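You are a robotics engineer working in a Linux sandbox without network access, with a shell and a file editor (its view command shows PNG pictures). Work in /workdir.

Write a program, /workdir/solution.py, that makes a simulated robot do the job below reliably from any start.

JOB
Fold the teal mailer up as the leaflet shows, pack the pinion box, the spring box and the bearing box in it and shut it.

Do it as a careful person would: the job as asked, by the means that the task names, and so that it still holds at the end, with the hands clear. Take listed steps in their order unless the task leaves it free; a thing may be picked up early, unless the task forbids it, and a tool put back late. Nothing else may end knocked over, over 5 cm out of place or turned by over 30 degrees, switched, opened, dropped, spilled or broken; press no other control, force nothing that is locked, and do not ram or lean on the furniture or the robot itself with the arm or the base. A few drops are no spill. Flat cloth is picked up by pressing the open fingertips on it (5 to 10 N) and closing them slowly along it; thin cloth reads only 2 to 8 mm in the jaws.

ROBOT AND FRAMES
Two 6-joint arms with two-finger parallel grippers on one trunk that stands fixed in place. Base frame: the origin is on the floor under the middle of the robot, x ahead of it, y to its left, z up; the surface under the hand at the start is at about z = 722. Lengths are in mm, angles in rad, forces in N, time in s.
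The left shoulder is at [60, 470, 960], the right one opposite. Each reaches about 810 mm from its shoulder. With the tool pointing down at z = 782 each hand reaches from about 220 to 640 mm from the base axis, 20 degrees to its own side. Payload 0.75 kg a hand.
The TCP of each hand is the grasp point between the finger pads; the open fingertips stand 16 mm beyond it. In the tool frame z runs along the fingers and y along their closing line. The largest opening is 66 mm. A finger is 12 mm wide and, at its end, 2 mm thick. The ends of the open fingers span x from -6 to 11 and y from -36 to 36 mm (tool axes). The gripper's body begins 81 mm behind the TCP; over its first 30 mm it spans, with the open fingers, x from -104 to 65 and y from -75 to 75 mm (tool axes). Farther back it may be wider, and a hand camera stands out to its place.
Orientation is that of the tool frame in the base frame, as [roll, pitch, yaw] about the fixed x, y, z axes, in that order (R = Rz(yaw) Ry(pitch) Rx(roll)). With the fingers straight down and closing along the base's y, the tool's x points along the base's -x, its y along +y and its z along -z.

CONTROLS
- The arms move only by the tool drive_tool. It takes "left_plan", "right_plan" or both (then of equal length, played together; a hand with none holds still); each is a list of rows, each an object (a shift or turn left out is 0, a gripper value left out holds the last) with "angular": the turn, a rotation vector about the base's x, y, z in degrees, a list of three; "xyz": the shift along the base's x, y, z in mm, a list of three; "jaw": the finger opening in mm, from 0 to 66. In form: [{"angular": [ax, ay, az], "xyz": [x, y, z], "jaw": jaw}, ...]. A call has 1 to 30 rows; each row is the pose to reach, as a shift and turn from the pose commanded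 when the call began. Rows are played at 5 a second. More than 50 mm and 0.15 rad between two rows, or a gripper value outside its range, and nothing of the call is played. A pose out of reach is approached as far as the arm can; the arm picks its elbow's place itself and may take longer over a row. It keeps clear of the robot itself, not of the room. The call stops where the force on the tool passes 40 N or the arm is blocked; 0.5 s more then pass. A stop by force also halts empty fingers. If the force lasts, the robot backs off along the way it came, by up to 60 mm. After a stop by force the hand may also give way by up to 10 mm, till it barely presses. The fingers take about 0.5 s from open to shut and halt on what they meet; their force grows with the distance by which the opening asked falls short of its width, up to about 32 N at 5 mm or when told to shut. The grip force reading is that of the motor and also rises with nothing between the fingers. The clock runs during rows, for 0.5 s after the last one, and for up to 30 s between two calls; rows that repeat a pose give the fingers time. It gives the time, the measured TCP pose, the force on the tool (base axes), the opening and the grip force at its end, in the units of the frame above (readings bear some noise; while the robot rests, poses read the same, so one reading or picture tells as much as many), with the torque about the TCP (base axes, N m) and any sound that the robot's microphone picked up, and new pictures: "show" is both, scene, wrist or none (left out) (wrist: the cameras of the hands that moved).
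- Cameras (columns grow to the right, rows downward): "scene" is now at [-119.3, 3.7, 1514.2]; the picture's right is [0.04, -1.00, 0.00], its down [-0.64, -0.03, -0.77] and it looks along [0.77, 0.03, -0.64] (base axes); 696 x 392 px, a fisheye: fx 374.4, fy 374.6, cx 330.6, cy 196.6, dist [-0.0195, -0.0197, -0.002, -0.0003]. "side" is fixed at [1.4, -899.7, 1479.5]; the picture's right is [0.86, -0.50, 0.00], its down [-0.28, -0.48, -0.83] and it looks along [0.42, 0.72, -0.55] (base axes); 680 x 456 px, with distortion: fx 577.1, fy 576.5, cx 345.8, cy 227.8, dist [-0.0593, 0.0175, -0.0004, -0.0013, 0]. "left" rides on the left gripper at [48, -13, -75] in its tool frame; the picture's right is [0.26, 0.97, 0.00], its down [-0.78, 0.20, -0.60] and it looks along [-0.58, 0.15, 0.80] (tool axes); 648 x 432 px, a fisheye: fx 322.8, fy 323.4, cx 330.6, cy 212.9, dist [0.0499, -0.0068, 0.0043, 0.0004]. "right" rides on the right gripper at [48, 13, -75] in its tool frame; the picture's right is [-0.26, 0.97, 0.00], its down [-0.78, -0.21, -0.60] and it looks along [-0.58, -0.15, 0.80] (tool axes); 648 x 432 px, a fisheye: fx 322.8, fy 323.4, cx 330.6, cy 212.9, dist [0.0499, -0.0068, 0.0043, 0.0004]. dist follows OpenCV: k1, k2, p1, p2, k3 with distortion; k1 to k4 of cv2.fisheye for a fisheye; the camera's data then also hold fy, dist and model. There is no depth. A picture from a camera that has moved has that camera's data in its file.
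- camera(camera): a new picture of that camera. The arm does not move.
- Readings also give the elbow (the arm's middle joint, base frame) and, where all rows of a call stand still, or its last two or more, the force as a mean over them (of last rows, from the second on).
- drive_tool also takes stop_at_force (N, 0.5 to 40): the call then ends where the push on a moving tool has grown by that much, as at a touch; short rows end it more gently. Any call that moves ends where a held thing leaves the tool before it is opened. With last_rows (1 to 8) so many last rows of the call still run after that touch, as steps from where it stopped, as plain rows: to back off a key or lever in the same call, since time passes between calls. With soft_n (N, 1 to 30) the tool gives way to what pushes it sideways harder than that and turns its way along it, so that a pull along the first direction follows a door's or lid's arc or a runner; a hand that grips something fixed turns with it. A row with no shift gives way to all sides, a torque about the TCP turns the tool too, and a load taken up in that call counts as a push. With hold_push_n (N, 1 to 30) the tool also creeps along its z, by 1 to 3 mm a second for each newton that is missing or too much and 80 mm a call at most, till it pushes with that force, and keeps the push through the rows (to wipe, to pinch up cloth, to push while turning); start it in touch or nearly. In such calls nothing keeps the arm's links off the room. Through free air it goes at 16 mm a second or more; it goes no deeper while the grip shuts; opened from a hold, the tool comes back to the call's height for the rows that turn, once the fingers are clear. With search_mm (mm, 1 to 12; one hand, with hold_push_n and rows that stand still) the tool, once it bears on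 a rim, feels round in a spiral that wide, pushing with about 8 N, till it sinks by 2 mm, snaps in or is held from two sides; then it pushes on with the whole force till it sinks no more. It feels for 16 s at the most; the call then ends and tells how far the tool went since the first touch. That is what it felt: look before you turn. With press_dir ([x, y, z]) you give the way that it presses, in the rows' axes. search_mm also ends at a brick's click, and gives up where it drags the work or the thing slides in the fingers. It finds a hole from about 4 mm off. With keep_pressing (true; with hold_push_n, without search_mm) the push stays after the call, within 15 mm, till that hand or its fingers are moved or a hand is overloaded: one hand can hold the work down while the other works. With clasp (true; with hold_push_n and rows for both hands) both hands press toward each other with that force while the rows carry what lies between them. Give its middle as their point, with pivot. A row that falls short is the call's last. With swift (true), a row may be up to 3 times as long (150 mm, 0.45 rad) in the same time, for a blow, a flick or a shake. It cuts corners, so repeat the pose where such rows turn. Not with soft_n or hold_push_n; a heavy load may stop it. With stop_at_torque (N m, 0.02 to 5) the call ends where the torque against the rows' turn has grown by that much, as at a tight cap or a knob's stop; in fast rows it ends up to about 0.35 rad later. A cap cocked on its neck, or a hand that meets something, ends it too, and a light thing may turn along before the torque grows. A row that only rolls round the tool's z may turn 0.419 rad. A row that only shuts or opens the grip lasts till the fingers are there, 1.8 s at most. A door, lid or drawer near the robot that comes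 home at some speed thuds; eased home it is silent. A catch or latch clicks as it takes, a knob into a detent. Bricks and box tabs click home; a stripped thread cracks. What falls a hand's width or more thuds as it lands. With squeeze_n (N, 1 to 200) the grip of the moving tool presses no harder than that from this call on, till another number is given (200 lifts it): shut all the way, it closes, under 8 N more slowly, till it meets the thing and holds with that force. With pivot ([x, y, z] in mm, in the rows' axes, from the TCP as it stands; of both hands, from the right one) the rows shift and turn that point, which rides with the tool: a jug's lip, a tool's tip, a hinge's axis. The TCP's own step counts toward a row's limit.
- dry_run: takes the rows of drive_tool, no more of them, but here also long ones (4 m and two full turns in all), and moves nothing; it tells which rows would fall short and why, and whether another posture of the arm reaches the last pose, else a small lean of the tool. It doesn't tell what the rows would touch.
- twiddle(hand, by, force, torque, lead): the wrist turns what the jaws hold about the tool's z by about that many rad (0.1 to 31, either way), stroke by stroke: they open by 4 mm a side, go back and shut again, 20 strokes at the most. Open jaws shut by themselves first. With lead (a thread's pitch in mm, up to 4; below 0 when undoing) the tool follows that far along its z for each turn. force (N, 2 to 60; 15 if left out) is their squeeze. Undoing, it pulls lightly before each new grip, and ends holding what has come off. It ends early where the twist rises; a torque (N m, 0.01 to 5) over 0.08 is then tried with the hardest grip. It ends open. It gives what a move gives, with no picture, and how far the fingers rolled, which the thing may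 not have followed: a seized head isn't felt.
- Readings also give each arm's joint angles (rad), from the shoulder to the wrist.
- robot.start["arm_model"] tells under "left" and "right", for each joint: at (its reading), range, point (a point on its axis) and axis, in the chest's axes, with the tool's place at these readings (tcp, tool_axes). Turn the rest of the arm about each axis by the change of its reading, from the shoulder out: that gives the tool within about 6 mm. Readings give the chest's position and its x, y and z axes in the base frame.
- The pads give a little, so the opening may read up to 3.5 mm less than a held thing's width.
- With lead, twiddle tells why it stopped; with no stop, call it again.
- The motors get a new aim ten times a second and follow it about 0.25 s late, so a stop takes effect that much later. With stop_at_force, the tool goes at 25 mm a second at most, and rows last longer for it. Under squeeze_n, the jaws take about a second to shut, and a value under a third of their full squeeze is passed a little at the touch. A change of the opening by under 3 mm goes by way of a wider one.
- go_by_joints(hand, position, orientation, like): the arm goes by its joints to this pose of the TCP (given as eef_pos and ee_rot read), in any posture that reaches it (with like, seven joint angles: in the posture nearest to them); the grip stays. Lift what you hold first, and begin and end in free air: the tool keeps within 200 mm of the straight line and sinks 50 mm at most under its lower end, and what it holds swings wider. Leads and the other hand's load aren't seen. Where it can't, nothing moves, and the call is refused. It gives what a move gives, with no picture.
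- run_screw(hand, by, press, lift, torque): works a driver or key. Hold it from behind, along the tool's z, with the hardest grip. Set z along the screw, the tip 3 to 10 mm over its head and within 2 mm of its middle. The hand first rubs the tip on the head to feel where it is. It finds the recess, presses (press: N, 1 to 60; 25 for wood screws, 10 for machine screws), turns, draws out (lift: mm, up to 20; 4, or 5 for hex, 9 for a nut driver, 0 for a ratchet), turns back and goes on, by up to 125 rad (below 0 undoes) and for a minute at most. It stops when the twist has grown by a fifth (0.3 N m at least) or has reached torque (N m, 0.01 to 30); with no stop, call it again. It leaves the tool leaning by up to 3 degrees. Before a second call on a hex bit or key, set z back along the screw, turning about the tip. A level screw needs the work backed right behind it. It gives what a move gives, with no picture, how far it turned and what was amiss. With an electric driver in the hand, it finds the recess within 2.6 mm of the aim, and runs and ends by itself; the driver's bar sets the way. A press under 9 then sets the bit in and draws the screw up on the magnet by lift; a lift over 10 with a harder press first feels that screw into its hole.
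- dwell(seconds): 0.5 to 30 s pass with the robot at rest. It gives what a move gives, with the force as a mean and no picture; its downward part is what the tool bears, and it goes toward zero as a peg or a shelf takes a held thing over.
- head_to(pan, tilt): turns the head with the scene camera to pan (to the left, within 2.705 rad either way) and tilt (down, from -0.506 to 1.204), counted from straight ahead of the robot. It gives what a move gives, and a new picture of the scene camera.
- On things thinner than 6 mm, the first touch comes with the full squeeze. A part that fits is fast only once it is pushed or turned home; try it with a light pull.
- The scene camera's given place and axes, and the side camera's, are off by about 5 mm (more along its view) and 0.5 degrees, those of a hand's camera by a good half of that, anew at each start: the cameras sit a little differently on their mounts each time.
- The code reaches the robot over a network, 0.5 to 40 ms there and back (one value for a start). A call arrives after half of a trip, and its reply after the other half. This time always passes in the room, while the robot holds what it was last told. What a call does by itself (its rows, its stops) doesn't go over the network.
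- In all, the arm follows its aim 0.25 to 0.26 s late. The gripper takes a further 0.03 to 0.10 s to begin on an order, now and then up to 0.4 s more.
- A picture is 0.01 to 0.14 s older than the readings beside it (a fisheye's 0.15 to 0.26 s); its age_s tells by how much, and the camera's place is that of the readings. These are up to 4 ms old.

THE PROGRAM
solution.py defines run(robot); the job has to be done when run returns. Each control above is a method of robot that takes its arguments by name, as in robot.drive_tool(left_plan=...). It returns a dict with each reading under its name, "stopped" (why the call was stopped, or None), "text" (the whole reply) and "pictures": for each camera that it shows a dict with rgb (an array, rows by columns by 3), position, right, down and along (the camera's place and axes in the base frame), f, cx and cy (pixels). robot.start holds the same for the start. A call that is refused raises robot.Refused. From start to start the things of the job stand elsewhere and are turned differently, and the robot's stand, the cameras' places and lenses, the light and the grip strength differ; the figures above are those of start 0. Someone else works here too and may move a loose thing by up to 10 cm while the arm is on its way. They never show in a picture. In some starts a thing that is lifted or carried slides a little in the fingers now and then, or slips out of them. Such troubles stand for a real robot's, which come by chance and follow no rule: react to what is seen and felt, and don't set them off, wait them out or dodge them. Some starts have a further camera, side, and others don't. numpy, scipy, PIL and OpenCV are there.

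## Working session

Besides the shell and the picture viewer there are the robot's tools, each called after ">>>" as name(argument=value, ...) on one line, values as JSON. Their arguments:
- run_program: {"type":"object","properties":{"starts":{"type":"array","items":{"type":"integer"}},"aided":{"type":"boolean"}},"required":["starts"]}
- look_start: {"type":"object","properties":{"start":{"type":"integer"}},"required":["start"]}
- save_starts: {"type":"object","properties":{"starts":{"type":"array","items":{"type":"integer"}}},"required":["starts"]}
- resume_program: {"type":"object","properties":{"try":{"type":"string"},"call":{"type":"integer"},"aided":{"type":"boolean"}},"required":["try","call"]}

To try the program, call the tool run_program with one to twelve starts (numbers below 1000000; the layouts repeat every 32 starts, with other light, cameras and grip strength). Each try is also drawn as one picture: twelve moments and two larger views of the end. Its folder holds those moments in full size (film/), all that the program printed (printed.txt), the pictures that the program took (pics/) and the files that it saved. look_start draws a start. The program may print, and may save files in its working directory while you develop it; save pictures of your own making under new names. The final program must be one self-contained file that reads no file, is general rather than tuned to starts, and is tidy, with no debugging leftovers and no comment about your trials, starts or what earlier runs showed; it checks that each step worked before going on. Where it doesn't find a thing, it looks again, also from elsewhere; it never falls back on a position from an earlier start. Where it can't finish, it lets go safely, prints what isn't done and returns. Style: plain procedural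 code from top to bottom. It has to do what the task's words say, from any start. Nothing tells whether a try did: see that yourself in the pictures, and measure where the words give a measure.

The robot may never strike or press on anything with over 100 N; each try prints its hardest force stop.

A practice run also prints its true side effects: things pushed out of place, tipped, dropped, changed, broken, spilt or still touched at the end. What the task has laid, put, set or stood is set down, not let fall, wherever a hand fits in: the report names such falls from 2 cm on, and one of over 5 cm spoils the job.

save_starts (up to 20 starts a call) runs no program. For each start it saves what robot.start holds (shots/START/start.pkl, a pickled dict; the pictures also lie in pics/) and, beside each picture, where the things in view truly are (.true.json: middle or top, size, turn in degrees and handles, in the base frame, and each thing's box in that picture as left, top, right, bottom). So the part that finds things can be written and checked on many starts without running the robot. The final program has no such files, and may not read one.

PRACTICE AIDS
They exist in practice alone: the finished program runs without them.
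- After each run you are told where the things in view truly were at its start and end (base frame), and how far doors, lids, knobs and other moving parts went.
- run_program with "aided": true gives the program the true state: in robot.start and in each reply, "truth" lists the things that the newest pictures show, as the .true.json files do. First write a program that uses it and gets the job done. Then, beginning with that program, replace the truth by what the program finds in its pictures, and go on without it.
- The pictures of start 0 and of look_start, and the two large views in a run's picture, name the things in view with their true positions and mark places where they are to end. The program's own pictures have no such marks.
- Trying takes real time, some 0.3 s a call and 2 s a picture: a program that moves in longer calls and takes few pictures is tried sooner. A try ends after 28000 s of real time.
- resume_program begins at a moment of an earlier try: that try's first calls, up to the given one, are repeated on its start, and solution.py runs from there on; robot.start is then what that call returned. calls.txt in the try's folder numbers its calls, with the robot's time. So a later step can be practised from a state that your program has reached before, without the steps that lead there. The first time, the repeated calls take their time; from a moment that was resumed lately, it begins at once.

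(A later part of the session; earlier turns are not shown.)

```bash
cd /workdir && cat dev/job.py
```

```text
from find import *


def say(*a): pass


# ---------------------------------------------------------------- moving about the mailer
ROOM = {}
PARK = {"left": (np.array([350.0, 290, 985]), orient(-75, 0)), "right": (np.array([350.0, -250, 985]), orient(75, 0))}


def tip_to(p, R, jaw=None, push=None, finger=0.0, free=False):
    """A leg that takes a fingertip (finger mm along the closing line) to p, all in the mailer's frame."""
    M = BOX["axes"]
    return BOX["at"] + M @ (np.array(p, float) - R @ (TIP + finger * Y)), M @ R, jaw, None if push is None else M @ push, free


def tip_now(hand, finger=0.0):
    P, R = hand_pose(hand)
    return BOX["axes"].T @ (P + R @ (TIP + finger * Y) - BOX["at"])


def on_panel(name, p, angles=None):
    turn, shift = panel_frame(name, angles or BOX["angles"])
    return turn @ np.array(p, float) + shift


def park(robot, *hands):
    move(robot, step=40, **{hand: [(*PARK[hand], 66, None, True)] for hand in hands})


def arrive(robot, hand, hover, via=(), changed={}):
    """Goes to a hover pose and looks from there; follows a mailer that isn't where it was."""
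    for _ in range(3):
        leg = hover()
        move(robot, step=40, **{hand: [*via, leg]})
        look(robot, hand, changed=changed)
        if np.linalg.norm(hover()[0] - leg[0]) < 15:
            return
        via = ()
    raise Trouble("the mailer does not lie still")


def within_room(at, yaw):
    """The nearest place where the mailer, turned that way, keeps off the leaflet and the tray."""
    points = np.vstack([on_panel(name, [*corner, 0]) for name in PANELS for corner in OUTLINES[name]]) @ rot_z(rad(yaw)).T
    x, low = min(at[0], ROOM["far"] - points[:, 0].max()), points[points[:, 2] < 30]
    return np.array([x, max(at[1], (np.interp(x + low[:, 0], *ROOM["tray"]) + 9 - low[:, 1]).max())])


def lies_at(goal, yaw, reach=14, turn=6):
    return np.linalg.norm(BOX["at"][:2] - within_room(goal, yaw)) < reach and abs(BOX["yaw"] - yaw) < turn


def carry(robot, leg, goal, yaw, middle=None):
    """Slides the gripped mailer over the table, stepping aside from the tray ahead of time.
    leg gives the grip in the mailer's frame."""
    start, way = BOX["at"][:2], []
    shares, stops = ([0, 1], [start, goal]) if middle is None else ([0, 0.35, 0.65, 1], [start, middle, middle, goal])
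    times = np.linspace(0, 1, int(np.clip(abs(yaw - BOX["yaw"]) / 7, 10, 26)) + 1)
    yaws = BOX["yaw"] + (yaw - BOX["yaw"]) * times
    places = np.array([within_room([np.interp(t, shares, v) for v in zip(*stops)], turned) for t, turned in zip(times, yaws)])
    for index, turned in enumerate(yaws):
        set_frame((places[index, 0], places[index:index + 4, 1].max()), turned)
        way.append(leg())
    move(robot, step=14, left=way)


def press_down(robot, hand, p, R, hover, force):
    """The shut fingers press the mailer on the table, and stay there."""
    if "hold" in BOX and BOX["hold"][0] == hand and np.linalg.norm(tip_now(hand) - p) < 9:
        return
    unhold(robot)
    arrive(robot, hand, lambda: tip_to(p + hover, R, 0, free=True))
    move(robot, step=30, **{hand: [tip_to(p + 8 * Z, R)]})
    trim(robot, [hand], 2)
    move(robot, step=5, **{hand: [tip_to(p, R), tip_to(p, R, push=-force * Z)]})
    BOX["hold"] = hand, p, R


def hold_base(robot, x, y, heading, spin, force=20, tilt=46):
    R = orient(heading - BOX["yaw"], tilt, spin)
    press_down(robot, "right", np.array([x, y, 4.0]), R, 70 * Z - 30 * R[:, 2], force)


def hold_wall(robot, side, hand, x=-20, y=60, tilt=62, force=26):
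    s = SIDES[side]
    press_down(robot, hand, np.array([x, s * y, 65.0]), orient(-90 * s, tilt, 90 * s), np.array([0, 30 * s, 50]), force)


def unhold(robot):
    if "hold" in BOX:
        hand, p, R = BOX.pop("hold")
        move(robot, step=20, **{hand: [tip_to(p + up * Z - back * R[:, 2], R) for up, back in ((6, 0), (15, 60), (70, 80))]})


def back_off(robot):
    """The hands that aren't holding the mailer down let go, draw back and go aside."""
    for hand in HANDS:
        P, R = hand_pose(hand)
        if hand != BOX.get("hold", [None])[0] and np.linalg.norm(P - PARK[hand][0]) > 40:
            jaw, drawn = min(66, ARM[hand]["width"] + 14), P - 50 * R[:, 2] + 20 * Z
            high = np.array([*drawn[:2], max(drawn[2], PARK[hand][0][2] - 30)])
            for way in ([(P + 3 * Z, R, jaw, None, False)] * 3, [(drawn, R, jaw, None, False)], [(high, R, jaw, None, False)]):
                try:
                    move(robot, step=15, squeeze_n=200, **{hand: way})
                except Trouble:
                    continue
            park(robot, hand)


# ---------------------------------------------------------------- lifting flat card
def clamp_lift(robot, name, across, length, flip, top):
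    """One finger presses at the hinge, the other on the flap's edge; rolling the hand tips the flap up."""
    _, out, distance = HINGES[name]
    hinge, span = out * distance + across + 3 * Z, min(66, length + 10)
    inside, level, press = span - length - 2.5, np.degrees(2.4 / span), -18 * Z
    top -= np.clip(BOX["angles"][name] - 2, 0, 15)

    def leg(lift, tilt, jaw, width, push=None, free=False):
        R = orient(np.degrees(np.arctan2(-out[1], -out[0])), tilt, 90 * flip)
        return tip_to(hinge - out * inside + lift * Z, R, jaw, push, flip * width / 2, free)

    arrive(robot, "left", lambda: leg(70, level, span, span, free=True))
    move(robot, step=30, left=[leg(6, level, span, span)])
    trim(robot, ["left"])
    move(robot, step=4, left=[leg(0, level, span, span), leg(0, level, span, span, press)])
    press = press + np.clip(ARM["left"]["force"][2] - 22, 0, 8) * Z
    move(robot, step=4, left=[leg(0, level, span - 14, span - 2.5, press)] * 2, squeeze_n=10)
    width = ARM["left"]["width"]
    say(robot, "clamped", "left")
    if width < span - 10.5:
        move(robot, step=15, squeeze_n=200, left=[leg(6, level, width, width), leg(60, level, span, span)])
        return
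    move(robot, step=12, left=[leg(0, -t, span - 14, width, press) for t in np.linspace(0, top, 5)[1:]])
    say(robot, "rolled", "left")
    now = ARM["left"]["width"]
    move(robot, step=5, left=[leg(0, -top, span - 14, width)] * 2 + [leg(2, -top, now + 2, width), leg(6, -top, span, width)])
    move(robot, step=15, squeeze_n=200, left=[leg(15, -top, span, width), leg(60, 0, span, width)])
    look(robot, "left", changed={name: (0, 25)})


def ear_leg(lift, jaw=None, angle=0, free=False):
    """Both fingers on the edges of the left back ear, clear above the slot beside it; it turns with the back wall."""
    turn, shift = panel_frame("back", {"back": angle})
    return tip_to(turn @ [81.7, 103, 5.6 + lift] + shift, turn @ orient(180, 2.5, -90), jaw, free=free)


def take_ear(robot):
    """Lifts the ear a little, if need be, and grips it across its width."""
    for least in (13, 15, 18, 20, 20):
        if BOX["angles"]["left back ear"] < least:
            clamp_lift(robot, "left back ear", 77 * X, 49.5, -1, 42)
        if BOX["angles"]["left back ear"] < 13:
            continue
        arrive(robot, "left", lambda: ear_leg(55, 66, free=True))
        for lift in (4, 0):
            move(robot, step=25, left=[ear_leg(lift)])
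            trim(robot, ["left"], 1.5)
        move(robot, step=4, squeeze_n=20, left=[ear_leg(0, jaw) for jaw in (66, 46, 46)])
        say(robot, "ear held", "left")
        if 50 < ARM["left"]["width"] < 61:
            return
        move(robot, step=20, left=[ear_leg(2, 66), ear_leg(55)])
        look(robot, "left", changed={"left back ear": (0, 35)})
    raise Trouble("the ear slips from the fingers")


def drag_by_ear(robot, goal, yaw):
    take_ear(robot)
    carry(robot, lambda: ear_leg(3), goal, yaw)
    say(robot, "carried", "left")
    move(robot, step=20, squeeze_n=200, left=[ear_leg(1), ear_leg(1, 64), ear_leg(1, 64), ear_leg(20, 64), ear_leg(55, 66)])
    look(robot, "left", "right")


def lift_by_ear(robot):
    """Raises the back wall a little by its ear, then presses that ear flat, since a bent one would prop the wall up."""
    def over_ear(z):
        return tip_to([62, 116, z], orient(180, 2.5, -90), 0)

    take_ear(robot)
    move(robot, step=10, left=[ear_leg(1, None, angle) for angle in np.linspace(0, 50, 6)])
    say(robot, "lifted", "left")
    move(robot, step=12, squeeze_n=200, left=[ear_leg(1, None, 35), ear_leg(1, None, 22), ear_leg(2, 66, 22),
                                              ear_leg(2, 66, 22), ear_leg(35, 66, 22)])
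    move(robot, step=12, left=[over_ear(45), over_ear(45), over_ear(5), over_ear(5)])
    say(robot, "ear flat", "left")
    move(robot, step=25, left=[over_ear(40), ear_leg(70, 66, 22)])
    look(robot, "left", changed={"back": (0, 35), "left back ear": (0, 30)})


# ---------------------------------------------------------------- back wall and front wall
def on_wall(name, y, radius, angle):
    """A point on the outer face of the front or back wall, that far from its hinge."""
    out = HINGES[name][1]
    return on_panel(name, out * (51.5 + radius) + y * Y, {name: angle})


def crease(robot, wall, leg, finger=0.0):
    """Presses an overfolded wall ever harder, till it is bent so far that it will stay upright."""
    out, angle = HINGES[wall][1], 140
    for force in (10, 16, 21, 25, 28, 30, 30, 32, 32, 32):
        slant = out * np.sin(rad(angle + 5)) + Z * (1 - np.cos(rad(angle + 5)))
        move(robot, step=5, left=[leg(angle, -force * slant / np.linalg.norm(slant))] * 6)
        p = tip_now("left", finger)
        angle = max(angle, np.degrees(np.arctan2(p[2] - 1.5, p @ out - 51.5)) + 3)
        say(robot, "crease %d %.0f" % (force, angle), "left")
        if angle >= 156.5 or np.linalg.norm(ARM["left"]["force"]) > 26:
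            break
    return angle


def fold_back_wall(robot):
    """The shut fingers go under the tuck and sweep it over; then they slide down and crease the wall."""
    def leg(radius, angle, y=42, push=None, free=False):
        tilt = np.interp(angle, [10, 40, 120, 140], [45, 55, 55, 45])
        return tip_to(on_wall("back", y, radius, angle), orient(-105, tilt, -90), 0, push, 0, free)

    hold_base(robot, -35, -77, 82, 22, 18, 48)
    if BOX["angles"]["back"] < 12:
        lift_by_ear(robot)
    now = BOX["angles"]["back"]
    if now < 12:
        return
    move(robot, step=40, left=[leg(185, now + 25, 150, free=True), leg(182, max(7, now - 18), 100), leg(180, max(6, now - 18), 55)])
    sweep = ((178, 20), (175, 35), (172, 50), (170, 65), (168, 80), (160, 96), (138, 108), (120, 118))
    move(robot, step=22, left=[leg(radius, angle) for radius, angle in sweep if angle > now - 10])
    say(robot, "up", "left")
    move(robot, step=15, left=[leg(100, 128, 36), leg(75, 132, 30), leg(50, 134, 25), leg(50, 140, 25)])
    angle = crease(robot, "back", lambda angle, push: leg(50, angle, 25, push))
    move(robot, step=15, left=[leg(50, angle, 25), leg(50, 132, 25), leg(100, 125, 36), leg(150, 112), leg(165, 95),
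                               leg(168, 75), leg(180, 68, 150)])
    unhold(robot)
    park(robot, "left", "right")
    BOX["angles"].update({"right back ear": -30, "left back ear": -30, "right wing": -15})
    look(robot, "left", "right",
         changed={"back": (10, 105), "left back ear": (-45, 20), "right back ear": (-45, 5), "right wing": (-30, 5)})


def drag_by_tuck(robot, goal, yaw):
    def leg(lift, jaw=None, aside=0, free=False):
        return tip_to(on_panel("tuck", [244, 35 + aside, 1.5]) + lift * Z, orient(0, 0, 90), jaw, free=free)

    arrive(robot, "left", lambda: leg(0, 66, 75, True))
    move(robot, step=25, left=[leg(0), leg(0)])
    move(robot, left=[leg(0, 0)] * 2)
    say(robot, "tuck held", "left")
    carry(robot, lambda: leg(4), goal, yaw)
    move(robot, step=20, left=[leg(0), leg(0, 50), leg(0, 66), leg(0, 66, 110)])
    park(robot, "left")
    look(robot, "left", "right")


def fold_front_wall(robot):
    """The near finger's pad scoops the wall's upper edge; past the upright, its tip creases the wall."""
    def leg(angle, push=None, back=0.0, lift=0.0, free=False):
        jaw, tilt = np.interp(angle, [60, 140], [66, 26]), np.interp(angle, [15, 90, 140], [3, 20, 33])
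        p = on_wall("front", 22 if held > -62 else -19, 61 if angle < 70 else 49, angle)
        if angle < 70:
            p = p - rot_y(-rad(tilt)) @ Z * min(14, p[2] - 2.5)
        return tip_to(p - back * X + lift * Z, orient(0, tilt, 90), jaw, push, -jaw / 2, free)

    first, held = max(10, BOX["angles"]["front"] - 15), np.clip(110 - BOX["at"][1], -76, -52)
    hold_base(robot, 26, held, 78, 90, 22)
    arrive(robot, "left", lambda: leg(first, None, 4, 60, True))
    move(robot, step=30, left=[leg(first, None, 4, 6)])
    trim(robot, ["left"])
    move(robot, step=8, left=[leg(first, None, 4)] + [leg(a) for a in (12, 17, 24, 32, 45, 60, 75, 95) if a > first])
    say(robot, "up", "left")
    move(robot, step=12, left=[leg(120), leg(140)])
    angle = crease(robot, "front", leg, -13)
    move(robot, step=12, left=[leg(a) for a in (angle, 140, 120, 95, 75)] + [leg(75, None, 5, 70)])
    BOX["angles"].update({"right front ear": -35, "left front ear": -35})
    look(robot, "left", changed={"front": (5, 105), "left front ear": (-45, 5), "right front ear": (-45, 5)})


def square_walls(robot):
    """Nudges the front wall, and the back wall by the tuck, to the upright; any farther and the wing would bar the side flap."""
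    def leg(x, z, free=False):
        return tip_to([x, 20, z], orient(0, 12, 90), 0, free=free)

    move(robot, step=40, left=[leg(-80, 150, True), leg(-80, 45)])
    move(robot, step=6, left=[leg(-51, 45)])
    say(robot, "front squared", "left")
    move(robot, step=30, left=[leg(-75, 45), leg(-75, 180), leg(-40, 245), leg(110, 245), leg(115, 200)])
    move(robot, step=12, left=[leg(59, 200)])
    say(robot, "back squared", "left")
    move(robot, step=30, left=[leg(90, 200), leg(90, 245)])
    park(robot, "left")
    look(robot, "left", changed={"back": (75, 100), "front": (75, 100)})


# ---------------------------------------------------------------- side walls
LEAN = 12


def fold_ear(robot, side, wall):
    """The shut fingers push an ear far round and keep it there a while, so that it stays square."""
    s, e, ear = SIDES[side], 1 if wall == "back" else -1, "%s %s ear" % (side, wall)

    def leg(angle, away=0, free=False):
        p = on_panel(ear, [e * 72.5, s * np.interp(angle, [10, 60], [120, 113.5]), -3], {wall: 88, ear: max(angle, 0)})
        p = p + min(angle, 0) * np.array([-e, s * 0.15, 0])
        R = orient(s * np.interp(angle, [10, 120], [-102, -58] if wall == "back" else [-85, -86]), 50, s * e * 90)
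        return tip_to(p + away * np.array([0, s * 0.6, 0.8]), R, 0, free=free)

    first = np.clip(BOX["angles"][ear] - 20, -55, 40)
    via = tip_to([-10, s * 165, 190], orient(-90 * s, 0, 0), 66, free=True)
    move(robot, step=40, left=[via, leg(first, 70, True), leg(first)])
    trim(robot, ["left"], 2)
< truncated lines 312-348 >
..."curled", "left")
    move(robot, step=20, left=[leg(*curl(43, a)) for a in (70, 35, 0)] + [arc(70), arc(52), leg(185, 110), leg(185, 160)])
    park(robot, "left")
    BOX["angles"].update({side + " top": 22, side + " inner": 22})
    look(robot, "left", changed={side + " outer": (0, 55)})


def roll_flap(robot, side):
    """The open jaws roll the inner wall over the ears; a stroke straight down creases the wall's top; a pinch snaps the tabs home."""
    def leg(y, z, jaw=66, finger=-1, tilt=10, push=None, free=False):
        return flap_leg(side, y, z, tilt, jaw, finger, LEAN, np.interp(y + 30 * (finger < 0), [110, 200], [0, 25]), push, free)

    move(robot, step=40, left=[leg(175, 160, 50, tilt=8, free=True), leg(165, 86, 50, tilt=8)])
    trim(robot, ["left"], 2)
    move(robot, step=15, left=[leg(135, 84, 50, tilt=8), leg(105, 86, tilt=8), leg(80, 88), leg(62, 85)])
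    say(robot, "upright", "left")
    move(robot, step=8, left=[leg(54, 74), leg(51, 62), leg(87.5, 54, 33, 1)])
    say(robot, "die", "left")
    HEARD.clear()
    move(robot, step=6, left=[leg(86.5, 42, 32, 1, 5), leg(86, 29, 31, 1, 0), leg(86, 17, 31, 1, 0)])
    say(robot, "down", "left")
    for _ in range(3):
        move(robot, step=3, squeeze_n=200, left=[leg(85.5, 18, jaw, 1, 0) for jaw in (25, 19, 13)])
        move(robot, step=3, left=[leg(80, 19, 0, 0, 0)] * 3)
        say(robot, "pinched", "left")
        move(robot, step=2, left=[leg(80, 19, 0, 0, 0)] * 3 + [leg(80, 5, 0, 0, 0)], squeeze_n=10)
        say(robot, "dragged", "left")
        clicked = any("click" in sound for sound in HEARD)
        if clicked:
            break
    move(robot, step=8, left=[leg(80, 24, 30, 0, 0)] * 2 + [leg(80, 80, 30, 0, 0)], squeeze_n=200)
    if clicked:
        move(robot, step=8, left=[leg(78.5, 72, 0, 0, 0)])
        trim(robot, ["left"])
        move(robot, step=3, left=[leg(78.5, 64, 0, 0, 0, -9 * Z)] * 2)
        say(robot, "seated", "left")
    move(robot, step=20, left=[leg(80, 95, 30, 0, 0), leg(110, 150, 30, 0, 0)])
    park(robot, "left")
    outer, top, inner = [side + " " + part for part in ("outer", "top", "inner")]
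    finished = {outer: 90, top: 92, inner: 88, side + " front ear": 90, side + " back ear": 90}
    BOX["angles"].update(finished)
    look(robot, "left", changed={outer: (0, 95)})
    if clicked and BOX["angles"][outer] > 80:
        BOX["angles"].update(finished)
        LATCHED.update(finished)
    else:
        look(robot, "left", changed={top: (0, 95), inner: (0, 95)})


def turn_round(robot, side, goal, yaw, middle):
    """Takes the mailer by a finished side wall and slides it round."""
    def leg(z, jaw):
        return flap_leg(side, 80, z, 0, jaw, 0, LEAN)

    def above(free=False):
        return tip_to([-30, 0, 235], orient(-90 * SIDES[side], 0, 90 * SIDES[side]), 40, free=free)

    arrive(robot, "left", lambda: leg(150, 40), [above(True)])
    move(robot, step=30, left=[leg(75, 40)])
    trim(robot, ["left"], 2)
    move(robot, step=20, left=[leg(35, 40), leg(35, 0), leg(35, 0)])
    say(robot, "wall held", "left")
    carry(robot, lambda: leg(37, 0), goal, yaw, middle)
    say(robot, "turned", "left")
    move(robot, step=20, left=[leg(35, 0), leg(35, 40), leg(35, 40), leg(110, 40), above()])
    park(robot, "left")
    look(robot, "left", "right")


# ---------------------------------------------------------------- the lid
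def fold_wing(robot, side):
    """One finger sweeps a wing forward, the other backs the lid; they pinch the crease and ease off."""
    s = SIDES[side]

    def leg(angle, force=0, away=0.0, jaw=None, free=False):
        jaw, a = jaw or np.interp(angle, [90, 120, 150], [62, 54, 30]), rad(angle)
        along, normal = np.array([-np.sin(a), s * np.cos(a), 0]), np.array([np.cos(a), s * np.sin(a), 0])
        rest = on_panel("lid", [166, 0, 1.5])[0]
        x = np.interp(angle, [0, 40, 90, 120], [rest, 44, 45, 53]) if force else np.interp(angle, [60, 120], [rest, 53])
        p = np.array([x, s * 72.5, 116]) + np.interp(angle, [-60, 0], [46, 37]) * along + 2 * normal
        return tip_to(p + away * np.array([0, s * 0.8, 0.6]), orient(-90 * s, 55, 0), jaw, -force * normal, -s * jaw / 2, free)

    first = np.clip(BOX["angles"][side + " wing"] - 35, -60, 55)
    via = tip_to([0, 200 * s, 190], orient(-90 * s, 40, 0), 62, free=True)
    arrive(robot, side, lambda: leg(first, away=70, free=True), [via])
    move(robot, step=25, **{side: [leg(first)]})
    trim(robot, [side], 2)
    sweep = [leg(a, np.interp(a, [-30, 40, 130, 150], [0.1, 4, 4, 1])) for a in (-30, 0, 30, 60, 90, 110, 130, 150) if a > first]
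    move(robot, step=10, **{side: sweep})
    say(robot, "wing 150", side)
    move(robot, step=8, **{side: [leg(163, jaw=15)] * 3})
    say(robot, "wing pinched", side)
    take_readings(robot.dwell(seconds=10))
    move(robot, step=4, **{side: [leg(a) for a in (150, 135, 120, 105, 90, 75, 60)]})
    move(robot, step=25, **{side: [leg(60, away=70), via, tip_to([0, 125 * s, 210], orient(-90 * s, 0, 0), 66, free=True)]})
    BOX["angles"][side + " wing"] = 94
    look(robot, side, changed={"back": (82, 95), side + " wing": (-20, 105)})


def bend_tuck(robot):
    """Pinches the upright tuck and tips it forward."""
    def leg(lid, tuck, reach=12, jaw=0, aside=0, free=False):
        p = on_panel("tuck", [212 + reach, 15 + aside, 1.5], {"back": 88, "lid": lid, "tuck": tuck})
        return tip_to(p, orient(0, lid + tuck, 90), jaw, free=free)

    arrive(robot, "left", lambda: leg(0, 0, 30, 62, 95, True))
    move(robot, step=25, left=[leg(0, 0, 30, 62), leg(0, 0, 12, 62)])
    trim(robot, ["left"], 2)
    move(robot, step=20, left=[leg(0, 0)] * 2)
    say(robot, "tuck held", "left")
    move(robot, step=12, left=[leg(-t * 18, t * 100) for t in (0.25, 0.5, 0.75, 1, 1)])
    say(robot, "tuck bent", "left")
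    move(robot, step=12, left=[leg(0, 72), leg(0, 70, 12, 44), leg(0, 62, 12, 44), leg(0, 60, 75, 44)])
    look(robot, "left", changed={"tuck": (0, 70)})


def push_tuck(robot):
    """On a lid that has sprung half open, the shut fingers push the tuck's end back to bend it anew."""
    def leg(share, away=0, lift=0, free=False):
        angles = {"back": 90, "lid": lid + (42 - lid) * share, "tuck": tuck + (110 - tuck) * share}
        return tip_to(on_panel("tuck", [266.5, 15, 1.5], angles) + [-6 - away, 0, lift - 10], orient(0, 0, 90), 0, free=free)

    lid, tuck = BOX["angles"]["lid"], BOX["angles"]["tuck"]
    move(robot, step=30, left=[leg(0, 16, 70, True), leg(0, 16)])
    trim(robot, ["left"], 2)
    move(robot, step=8, left=[leg(share) for share in (0, 0.25, 0.5, 0.75, 1)])
    say(robot, "tuck pushed", "left")
    take_readings(robot.dwell(seconds=5))
    move(robot, step=12, left=[leg(0.75), leg(0.5), leg(0.2, 16), leg(0, 16, 70)])
    look_at_lid(robot)


def look_at_lid(robot):
    move(robot, step=40, left=[tip_to([-10, 170, 170], orient(-90, 0, 0), 66, free=True),
                               tip_to([-10, 190, 75], orient(-90, 15, 0), 66, free=True)])
    look(robot, "left", changed={"lid": (0, 93), "tuck": (16, 95)})
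    park(robot, "left")


def shut_lid(robot):
    """The front finger draws the lid down by its tuck and steers that behind the front wall; the rear one presses it home."""
    def by_tuck(lid, tuck, tilt, jaw=66, force=0):
        p = on_panel("tuck", [240, 15, -0.5], {"back": 91, "lid": lid, "tuck": tuck})
        toward = np.array([51.5, 15, 62.5]) - p
        return tip_to(p, orient(0, tilt, 90), jaw, force * toward / np.linalg.norm(toward), -jaw / 2)

    def by_both(lid, tuck, reach, span):
        angles = {"back": 88, "lid": lid, "tuck": tuck}
        front, rear = on_panel("tuck", [212 + reach, 15, 0], angles), on_panel("lid", [112.5 + span, 15, 0], angles)
        line = rear - front
        return tip_to((front + rear) / 2, orient(0, np.degrees(np.arctan2(line[2], line[0])), 90), np.linalg.norm(line), -2 * Z)

    def by_lid(lid, reach, tilt, jaw, force):
        turn, shift = panel_frame("lid", {"back": 91, "lid": lid})
        return tip_to(turn @ [112.5 + reach, 15, 0] + shift, orient(0, tilt, 90), jaw, force * turn[:, 2], jaw / 2)

    clear = tip_to([-20, 15, 160], orient(0, 0, 90), 66, finger=33)
    if BOX["angles"]["lid"] > 35 and BOX["angles"]["tuck"] < 52:
        push_tuck(robot)
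    lid, tuck = max(BOX["angles"]["lid"], 2), max(BOX["angles"]["tuck"], 49)
    if lid < 60 or tuck < 72:
        def draw(angle, bend=0, force=0):
            return by_tuck(angle, tuck + bend, np.interp(angle, [-12, 36], [20, 3]), 66, force)

        low = max(36, lid + 3)
        move(robot, step=30, left=[tip_to([0, 15, 235], orient(0, 30, 90), 66, free=True),
                                   tip_to([50, 15, 225], orient(0, 20, 90), 66, finger=-33), draw(lid - 14)])
        trim(robot, ["left"], 2)
        move(robot, step=12, left=[draw(lid + 3), draw((lid + 3 + low) / 2, 0, 1), draw(low, 3, 1)])
        corner = ((46, 92, 28, 52), (49, 103, 28, 56), (52, 113, 28, 60), (58, 117, 28, 62), (66, 115, 26, 64), (73, 110, 22, 66))
        legs = [by_tuck(max(42, lid - 3), min(tuck + 26, 84), -3, 62, 2)]
        legs += [by_both(max(angle, lid - 3), *rest) for angle, *rest in corner]
        lag = np.zeros(3)
        for P, *rest in legs:
            move(robot, step=8, left=[(P + lag, *rest)])
            miss = P - hand_pose("left")[0]
            lag = np.clip(lag + 0.7 * miss, [-3, 0, 0], [10, 0, 5])
            say(robot, "corner miss %s" % np.round(miss).astype(int), "left")
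        if miss[2] < -9:
            raise Trouble("the tuck stands on the front wall")
        move(robot, step=3, left=[by_lid(74, 66, 15, 60, 3)])
        say(robot, "released", "left")
    else:
        move(robot, step=30, left=[(*clear[:4], True), by_lid(min(lid, 80) - 10, 66, 15, 60, 0)])
    for state in ((80, 70, 5, 66, 3), (90, 74, 0, 66, 4), (92, 80, 0, 66, 10)):
        move(robot, step=10, left=[by_lid(*state)])
        say(robot, "lid %s" % (state,), "left")
    take_readings(robot.dwell(seconds=20))
    move(robot, step=10, left=[clear])
    BOX["angles"].update(back=91, lid=91, tuck=88)
    look_at_lid(robot)


# ---------------------------------------------------------------- packing
def over_part(pose, z, R, jaw, free=False):
    return np.array([pose[0], pose[1], z]) - R @ TIP, R, jaw, None, free


def grips(name, pose):
    """Ways to take a box, each as tool axes and the width between the pads: first across its width, then along its length."""
    heading, (length, width) = pose[2] % 180, SIZES[name]
    yield rot_y(rad(np.interp(pose[0], [255, 290], [7, 0]))) @ orient(heading, 18, 180), width
    for lean in (20, 33, 42):
        yield orient(heading, lean, 0), width
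    for lean in (20, 33, 42):
        if length < 60:
            yield orient(heading - 90, lean, 0), length


def reachable_grip(name, pose):
    for rank, (R, width) in enumerate(grips(name, pose)):
        try:
            for z in (TRAY_FLOOR, TRAY_FLOOR + 70):
                joints_for("right", *over_part(pose, z, R, 66)[:2])
            return rank, R, width
        except Trouble:
            continue
    raise Trouble("the %s is out of reach" % name)


def seek_part(robot, name):
    """Finds a box in the scene picture, else from the right hand at several places."""
    score, pose = find_part(pictures(robot, "scene")[0], name)
    for x, y in ((300, -150), (420, -150), (330, -30), (380, -280)):
        if score > 0.22:
            return pose
        move(robot, step=40, right=[(np.array([x, y, 985.0]), orient(0, 0), 66, None, True)])
        score, pose = max((find_part(view, name) for view in pictures(robot, "scene", "right")), key=lambda result: result[0])
    raise Trouble("the %s is not to be seen" % name)


def pick(robot, name):
    """Takes a box with the right hand, after a last look from just above it.
    Gives the grip's rank and axes, how high the fingertips are over the box's bottom, and where it lay."""
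    pose = seek_part(robot, name)
    for gap in (12, 12, 12, 9, 9, 7, 7):
        rank, R, width = reachable_grip(name, pose)
        move(robot, step=40, right=[over_part(pose, TRAY_FLOOR + 65, R, 66, True)])
        score, now = find_part(pictures(robot, "right")[0], name, middle=pose[:2], span=260)
        spotted(robot, name, score, now)
        if score < 0.3:
            park(robot, "right")
            now = seek_part(robot, name)
        moved, pose = np.linalg.norm(now[:2] - pose[:2]), now
        if score < 0.3 or moved > 10:
            continue
        rank, R, width = reachable_grip(name, pose)
        wide = width + gap
        move(robot, step=25, right=[over_part(pose, TRAY_FLOOR + 26, R, wide)])
        trim(robot, ["right"])
        move(robot, step=8, squeeze_n=200, right=[over_part(pose, TRAY_FLOOR + 4, R, jaw) for jaw in (wide, wide, width + 4, 0, 0)])
        say(robot, "picked", "right")
        depth = tip_now("right")[2] + TABLE - TRAY_FLOOR
        if abs(ARM["right"]["width"] - width + 1.5) < 4 and depth < 13:
            move(robot, step=15, right=[over_part(pose, TRAY_FLOOR + 40, R, 0)])
            return rank, R, max(depth, 3), pose
        move(robot, step=20, right=[over_part(pose, TRAY_FLOOR + z, R, wide) for z in (depth, depth, depth, 30, 65)])
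    raise Trouble("the %s cannot be gripped" % name)


def lay_in(robot, name, R, depth, floor):
    """Carries the held box over the front wall and sets it down in the middle; tells whether it arrived."""
    R = BOX["axes"].T @ R
    R = rot_z(np.arctan(R[0, 1] / R[1, 1])) @ R

    def leg(x, z, jaw=None):
        return tip_to([x, 0, z], R, jaw)

    move(robot, step=22, right=[leg(-110, 76 + depth), leg(-5, 76 + depth), leg(6, floor + depth + 12)])
    width = ARM["right"]["width"]
    if width > SIZES[name][1] - 8:
        trim(robot, ["right"])
        move(robot, step=5, right=[leg(6, floor + depth + 0.5)] * 2)
        say(robot, "set", "right")
        move(robot, right=[leg(6, floor + depth + 0.5, width + 8)] * 3 + [leg(6, floor + depth + 6, width + 16)])
    move(robot, step=20, right=[leg(4, floor + 30, 66), leg(-5, 85, 66), leg(-10, 110, 66)])
    score, pose = find_part(pictures(robot, "right")[0], name, TABLE + floor, BOX["at"][:2], 120)
    spotted(robot, name, score, pose)
    move(robot, step=30, right=[leg(-110, 135)])
    return score > 0.45


def set_on_tray(robot, pose, R, depth):
    P, now = hand_pose("right")
    move(robot, step=20, right=[(P + 30 * Z, now, 0, None, False)] + [over_part(pose, TRAY_FLOOR + z, R, 0) for z in (75, 14)])
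    trim(robot, ["right"])
    wide = ARM["right"]["width"] + 14
    move(robot, step=5, right=[over_part(pose, TRAY_FLOOR + depth, R, jaw) for jaw in (0, 0, wide, wide, wide)])
    move(robot, step=25, right=[over_part(pose, TRAY_FLOOR + 30, R, wide), over_part(pose, TRAY_FLOOR + 65, R, 66)])


def in_mailer(pose):
    return (np.abs((pose[:2] - BOX["at"][:2]) @ BOX["axes"][:2, :2]) < [50, 75]).all()


def spotted(*a): pass
```

```bash
cd /workdir && cat dev/main.py
```

```text
from job import *

# ---------------------------------------------------------------- the steps
WORK_AREA_END = 596     # the mailer is kept nearer than this, unless it already lies farther out
VIEWPOINTS = {"left": ((0, 60, -90, 0, 0), (60, 0, 0, 0, 0), (30, 60, -90, 42, 90), (30, 30, 90, 0, 0),
                       (-20, 0, 0, 15, 90), (60, 60, -100, 42, -90), (40, 0, 180, 0, 0)),
              "right": ((0, -30, 75, 10, 0), (30, -60, 85, 42, 90), (60, -60, 10, 0, 0), (30, -140, 90, 18, 180),
                        (30, -60, 90, 42, -90), (0, -120, 0, 10, -90))}


def find_blank(robot):
    for pan, tilt in ((0.1, 0.95), (0.5, 0.85), (-0.4, 0.85), (0.1, 0.6)):
        robot.head_to(pan=pan, tilt=tilt)
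        scene = pictures(robot, "scene")[0]
        set_frame((400, 120), 0)
        if search_mailer(scene, np.arange(-180, 180, 6)) > 0.55:
            fit([scene], {"place": [10, 10, 5], "scene": CALIBRATION["scene"]})
            return scene
    raise Trouble("the blank is not to be seen")


def look_round(robot, hand):
    """Pictures of the blank from one hand in several postures."""
    views = []
    for dx, dy, *way in VIEWPOINTS[hand]:
        R = orient(*way)
        spot = np.clip(BOX["at"], [340, 100 if hand == "left" else 0, 0], [365, 200 if hand == "left" else 120, 999]) + [dx, dy, 0]
        P = spot - R @ ([48, 0, -75] + 250 * np.array([-0.6, 0, 0.8]))
        try:
            move(robot, step=45, **{hand: [(P + max(0, 300 - P[0]) * X, R, 66, None, True)]})
        except Trouble:
            continue
        views += pictures(robot, hand)
    ARM[hand]["mount"][:3] = find_fingers(views)
    park(robot, hand)
    return views


def survey(robot):
    """Finds the blank, measures the errors of arms and cameras on its outline, and notes where the tray is."""
    park(robot, "left", "right")
    for _ in range(3):
        scene = find_blank(robot)
        views = look_round(robot, "left") + look_round(robot, "right")
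        if np.mean(np.abs(pictures(robot, "scene")[0]["votes"] - scene["votes"])[scene["votes"] > 0] > 1) < 0.06:
            break
    share = fit(views + [scene], CALIBRATION, (25, 15, 8, 5, 3, 2, 2)).sum(1)
    calibrated(robot, views + [scene], share)
    places = np.array([seek_part(robot, name)[:2] for name in SIZES])
    slope, level = np.polyfit(places[:, 0], places[:, 1], 1)
    ends = places[:, 0].mean() + np.array([-230, -135, 125, 220])
    ROOM["tray"] = ends, slope * ends + level + 50 * np.hypot(1, slope) - [95, 0, 0, 95]
    blank_end = BOX["at"][0] + max((BOX["axes"] @ [*corner, 0])[0] for name in PANELS for corner in OUTLINES[name])
    ROOM["far"] = max(WORK_AREA_END, blank_end)


def calibrated(*a): pass


def insist(robot, complaint, done, step, *arguments, tries=3, changed={}):
    """Repeats a step till the pictures show that it has worked."""
    for _ in range(tries):
        if done():
            return
        try:
            step(robot, *arguments)
        except Trouble as trouble:
            print("Trying again:", trouble)
            back_off(robot)
            look(robot, "left", changed=changed)
    if not done():
        raise Trouble(complaint)


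def bend(robot, name, least, step, *arguments, tries=4):
    insist(robot, "the %s panel springs back" % name, lambda: BOX["angles"][name] >= least, step, *arguments,
           tries=tries, changed={name: (-45, 105)})


def lay_out(robot):
    insist(robot, "the blank does not follow", lambda: lies_at((330, 85), 20), drag_by_ear, (330, 85), 20)


def back_wall(robot):
    bend(robot, "left inner", 6, clamp_lift, "left inner", 30 * X, 59.5, -1, 32)
    bend(robot, "back", 80, fold_back_wall)


def move_up(robot):
    insist(robot, "the mailer does not follow", lambda: lies_at((393, 85), 1, 17), drag_by_tuck, (389, 85), 1)


def front_wall(robot):
    bend(robot, "front", 7, clamp_lift, "front", 30 * Y, 61, 1, 35)
    bend(robot, "front", 78, fold_front_wall)
    unhold(robot)


def hold_for(robot, side):
    """The right hand holds the mailer down across from the side that the left one works on."""
    if side == "left":
        hold_base(robot, 0, np.clip(125 - BOX["at"][1], -70, -45), 82, 90)
    else:
        hold_wall(robot, "left", "right")


def ears(robot, side):
    hold_for(robot, side)
    bend(robot, side + " inner", 6, clamp_lift, side + " inner", -22 * X, 59.5, SIDES[side], 31)
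    for wall in ("back", "front"):
        bend(robot, "%s %s ear" % (side, wall), 72, fold_ear, side, wall)


def latch(robot, side):
    if BOX["angles"][side + " top"] + BOX["angles"][side + " inner"] > 85:
        raise Trouble("the side flap is curled too far to be rolled")
    hold_for(robot, side)
    bend(robot, side + " outer", 25, raise_flap, side)
    if side == "left":
        square_walls(robot)
    roll_flap(robot, side)


def side_wall(robot, side):
    insist(robot, "the side wall does not latch", lambda: side + " inner" in LATCHED, latch, side, changed={side + " outer": (0, 95)})
    unhold(robot)
    park(robot, "right")


def turn(robot, side, goal, yaw, middle):
    insist(robot, "the mailer does not turn", lambda: lies_at(goal, yaw, 20, 8), turn_round, side, goal, yaw, middle)


def stow(robot, name):
    """Stacks a box in the mailer; one that can only be taken awkwardly is first fetched to a freed place on the tray."""
    rank, R, depth, pose = pick(robot, name)
    if rank and "free" in ROOM:
        set_on_tray(robot, ROOM["free"], rot_z(rad((ROOM["free"][2] - pose[2] + 90) % 180 - 90)) @ R, depth)
        park(robot, "right")
        return
    try:
        arrived = lay_in(robot, name, R, depth, 3 + HEIGHT * len(PACKED))
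    except Trouble:
        set_on_tray(robot, pose, R, depth)
        raise
    park(robot, "right")
    if arrived or in_mailer(seek_part(robot, name)):
        PACKED.add(name)
    if not rank:
        ROOM["free"] = pose
    look(robot, "left")


def pack(robot, name):
    insist(robot, "the %s does not arrive in the mailer" % name, lambda: name in PACKED, stow, name, tries=5)


def wing(robot, side):
    other = "left" if side == "right" else "right"
    hold_wall(robot, other, other, -10, 81, 60, 24) if side == "left" else hold_wall(robot, other, other)
    bend(robot, side + " wing", 87, fold_wing, side)
    if side == "right":
        unhold(robot)
        park(robot, "left")


def close(robot):
    if BOX["angles"]["lid"] < 20:
        bend(robot, "tuck", 30, bend_tuck)
    insist(robot, "the lid does not stay shut", lambda: BOX["angles"]["lid"] > 81 and BOX["angles"]["tuck"] > 65, shut_lid,
           changed={"lid": (0, 93), "tuck": (16, 95)})
    unhold(robot)
    park(robot, "right")


STEPS = (("finding the blank and the boxes", survey), ("laying the blank out", lay_out), ("the back wall", back_wall),
         ("moving the mailer up", move_up), ("the front wall", front_wall),
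         ("the left ears", ears, "left"), ("the left wall", side_wall, "left"),
         ("turning the mailer round", turn, "left", (384, 115), 177, (368, 147)),
         ("the right ears", ears, "right"), ("the right wall", side_wall, "right"),
         ("turning it toward the tray", turn, "right", (362, 85), 90, (375, 100)),
         *(("packing the " + name, pack, name) for name in SIZES),
         ("turning it back", turn, "left", (387, 100), 0, (375, 95)),
         ("the right wing", wing, "right"), ("the left wing", wing, "left"), ("shutting the lid", close))


def let_go(robot):
    for step in (back_off, unhold, back_off):
        try:
            step(robot)
        except (Trouble, robot.Refused) as trouble:
            print("While letting go:", trouble)


def carry_out(robot, what, step, *arguments):
    """Does a step; after trouble, lets go, looks anew and tries once more. Tells whether it is done."""
    for again in (False, True):
        try:
            if again and step is not survey:
                look(robot, "left", "right")
            step(robot, *arguments)
            return True
        except (Trouble, robot.Refused) as trouble:
            print("Trouble with %s: %s" % (what, trouble))
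            let_go(robot)
    return False


def run(robot):
    begin(robot)
    for index, entry in enumerate(STEPS):
        if not carry_out(robot, *entry):
            print("Not done:", "; ".join(what for what, *_ in STEPS[index:]))
            return
    print("The mailer is folded, packed and shut.")
```

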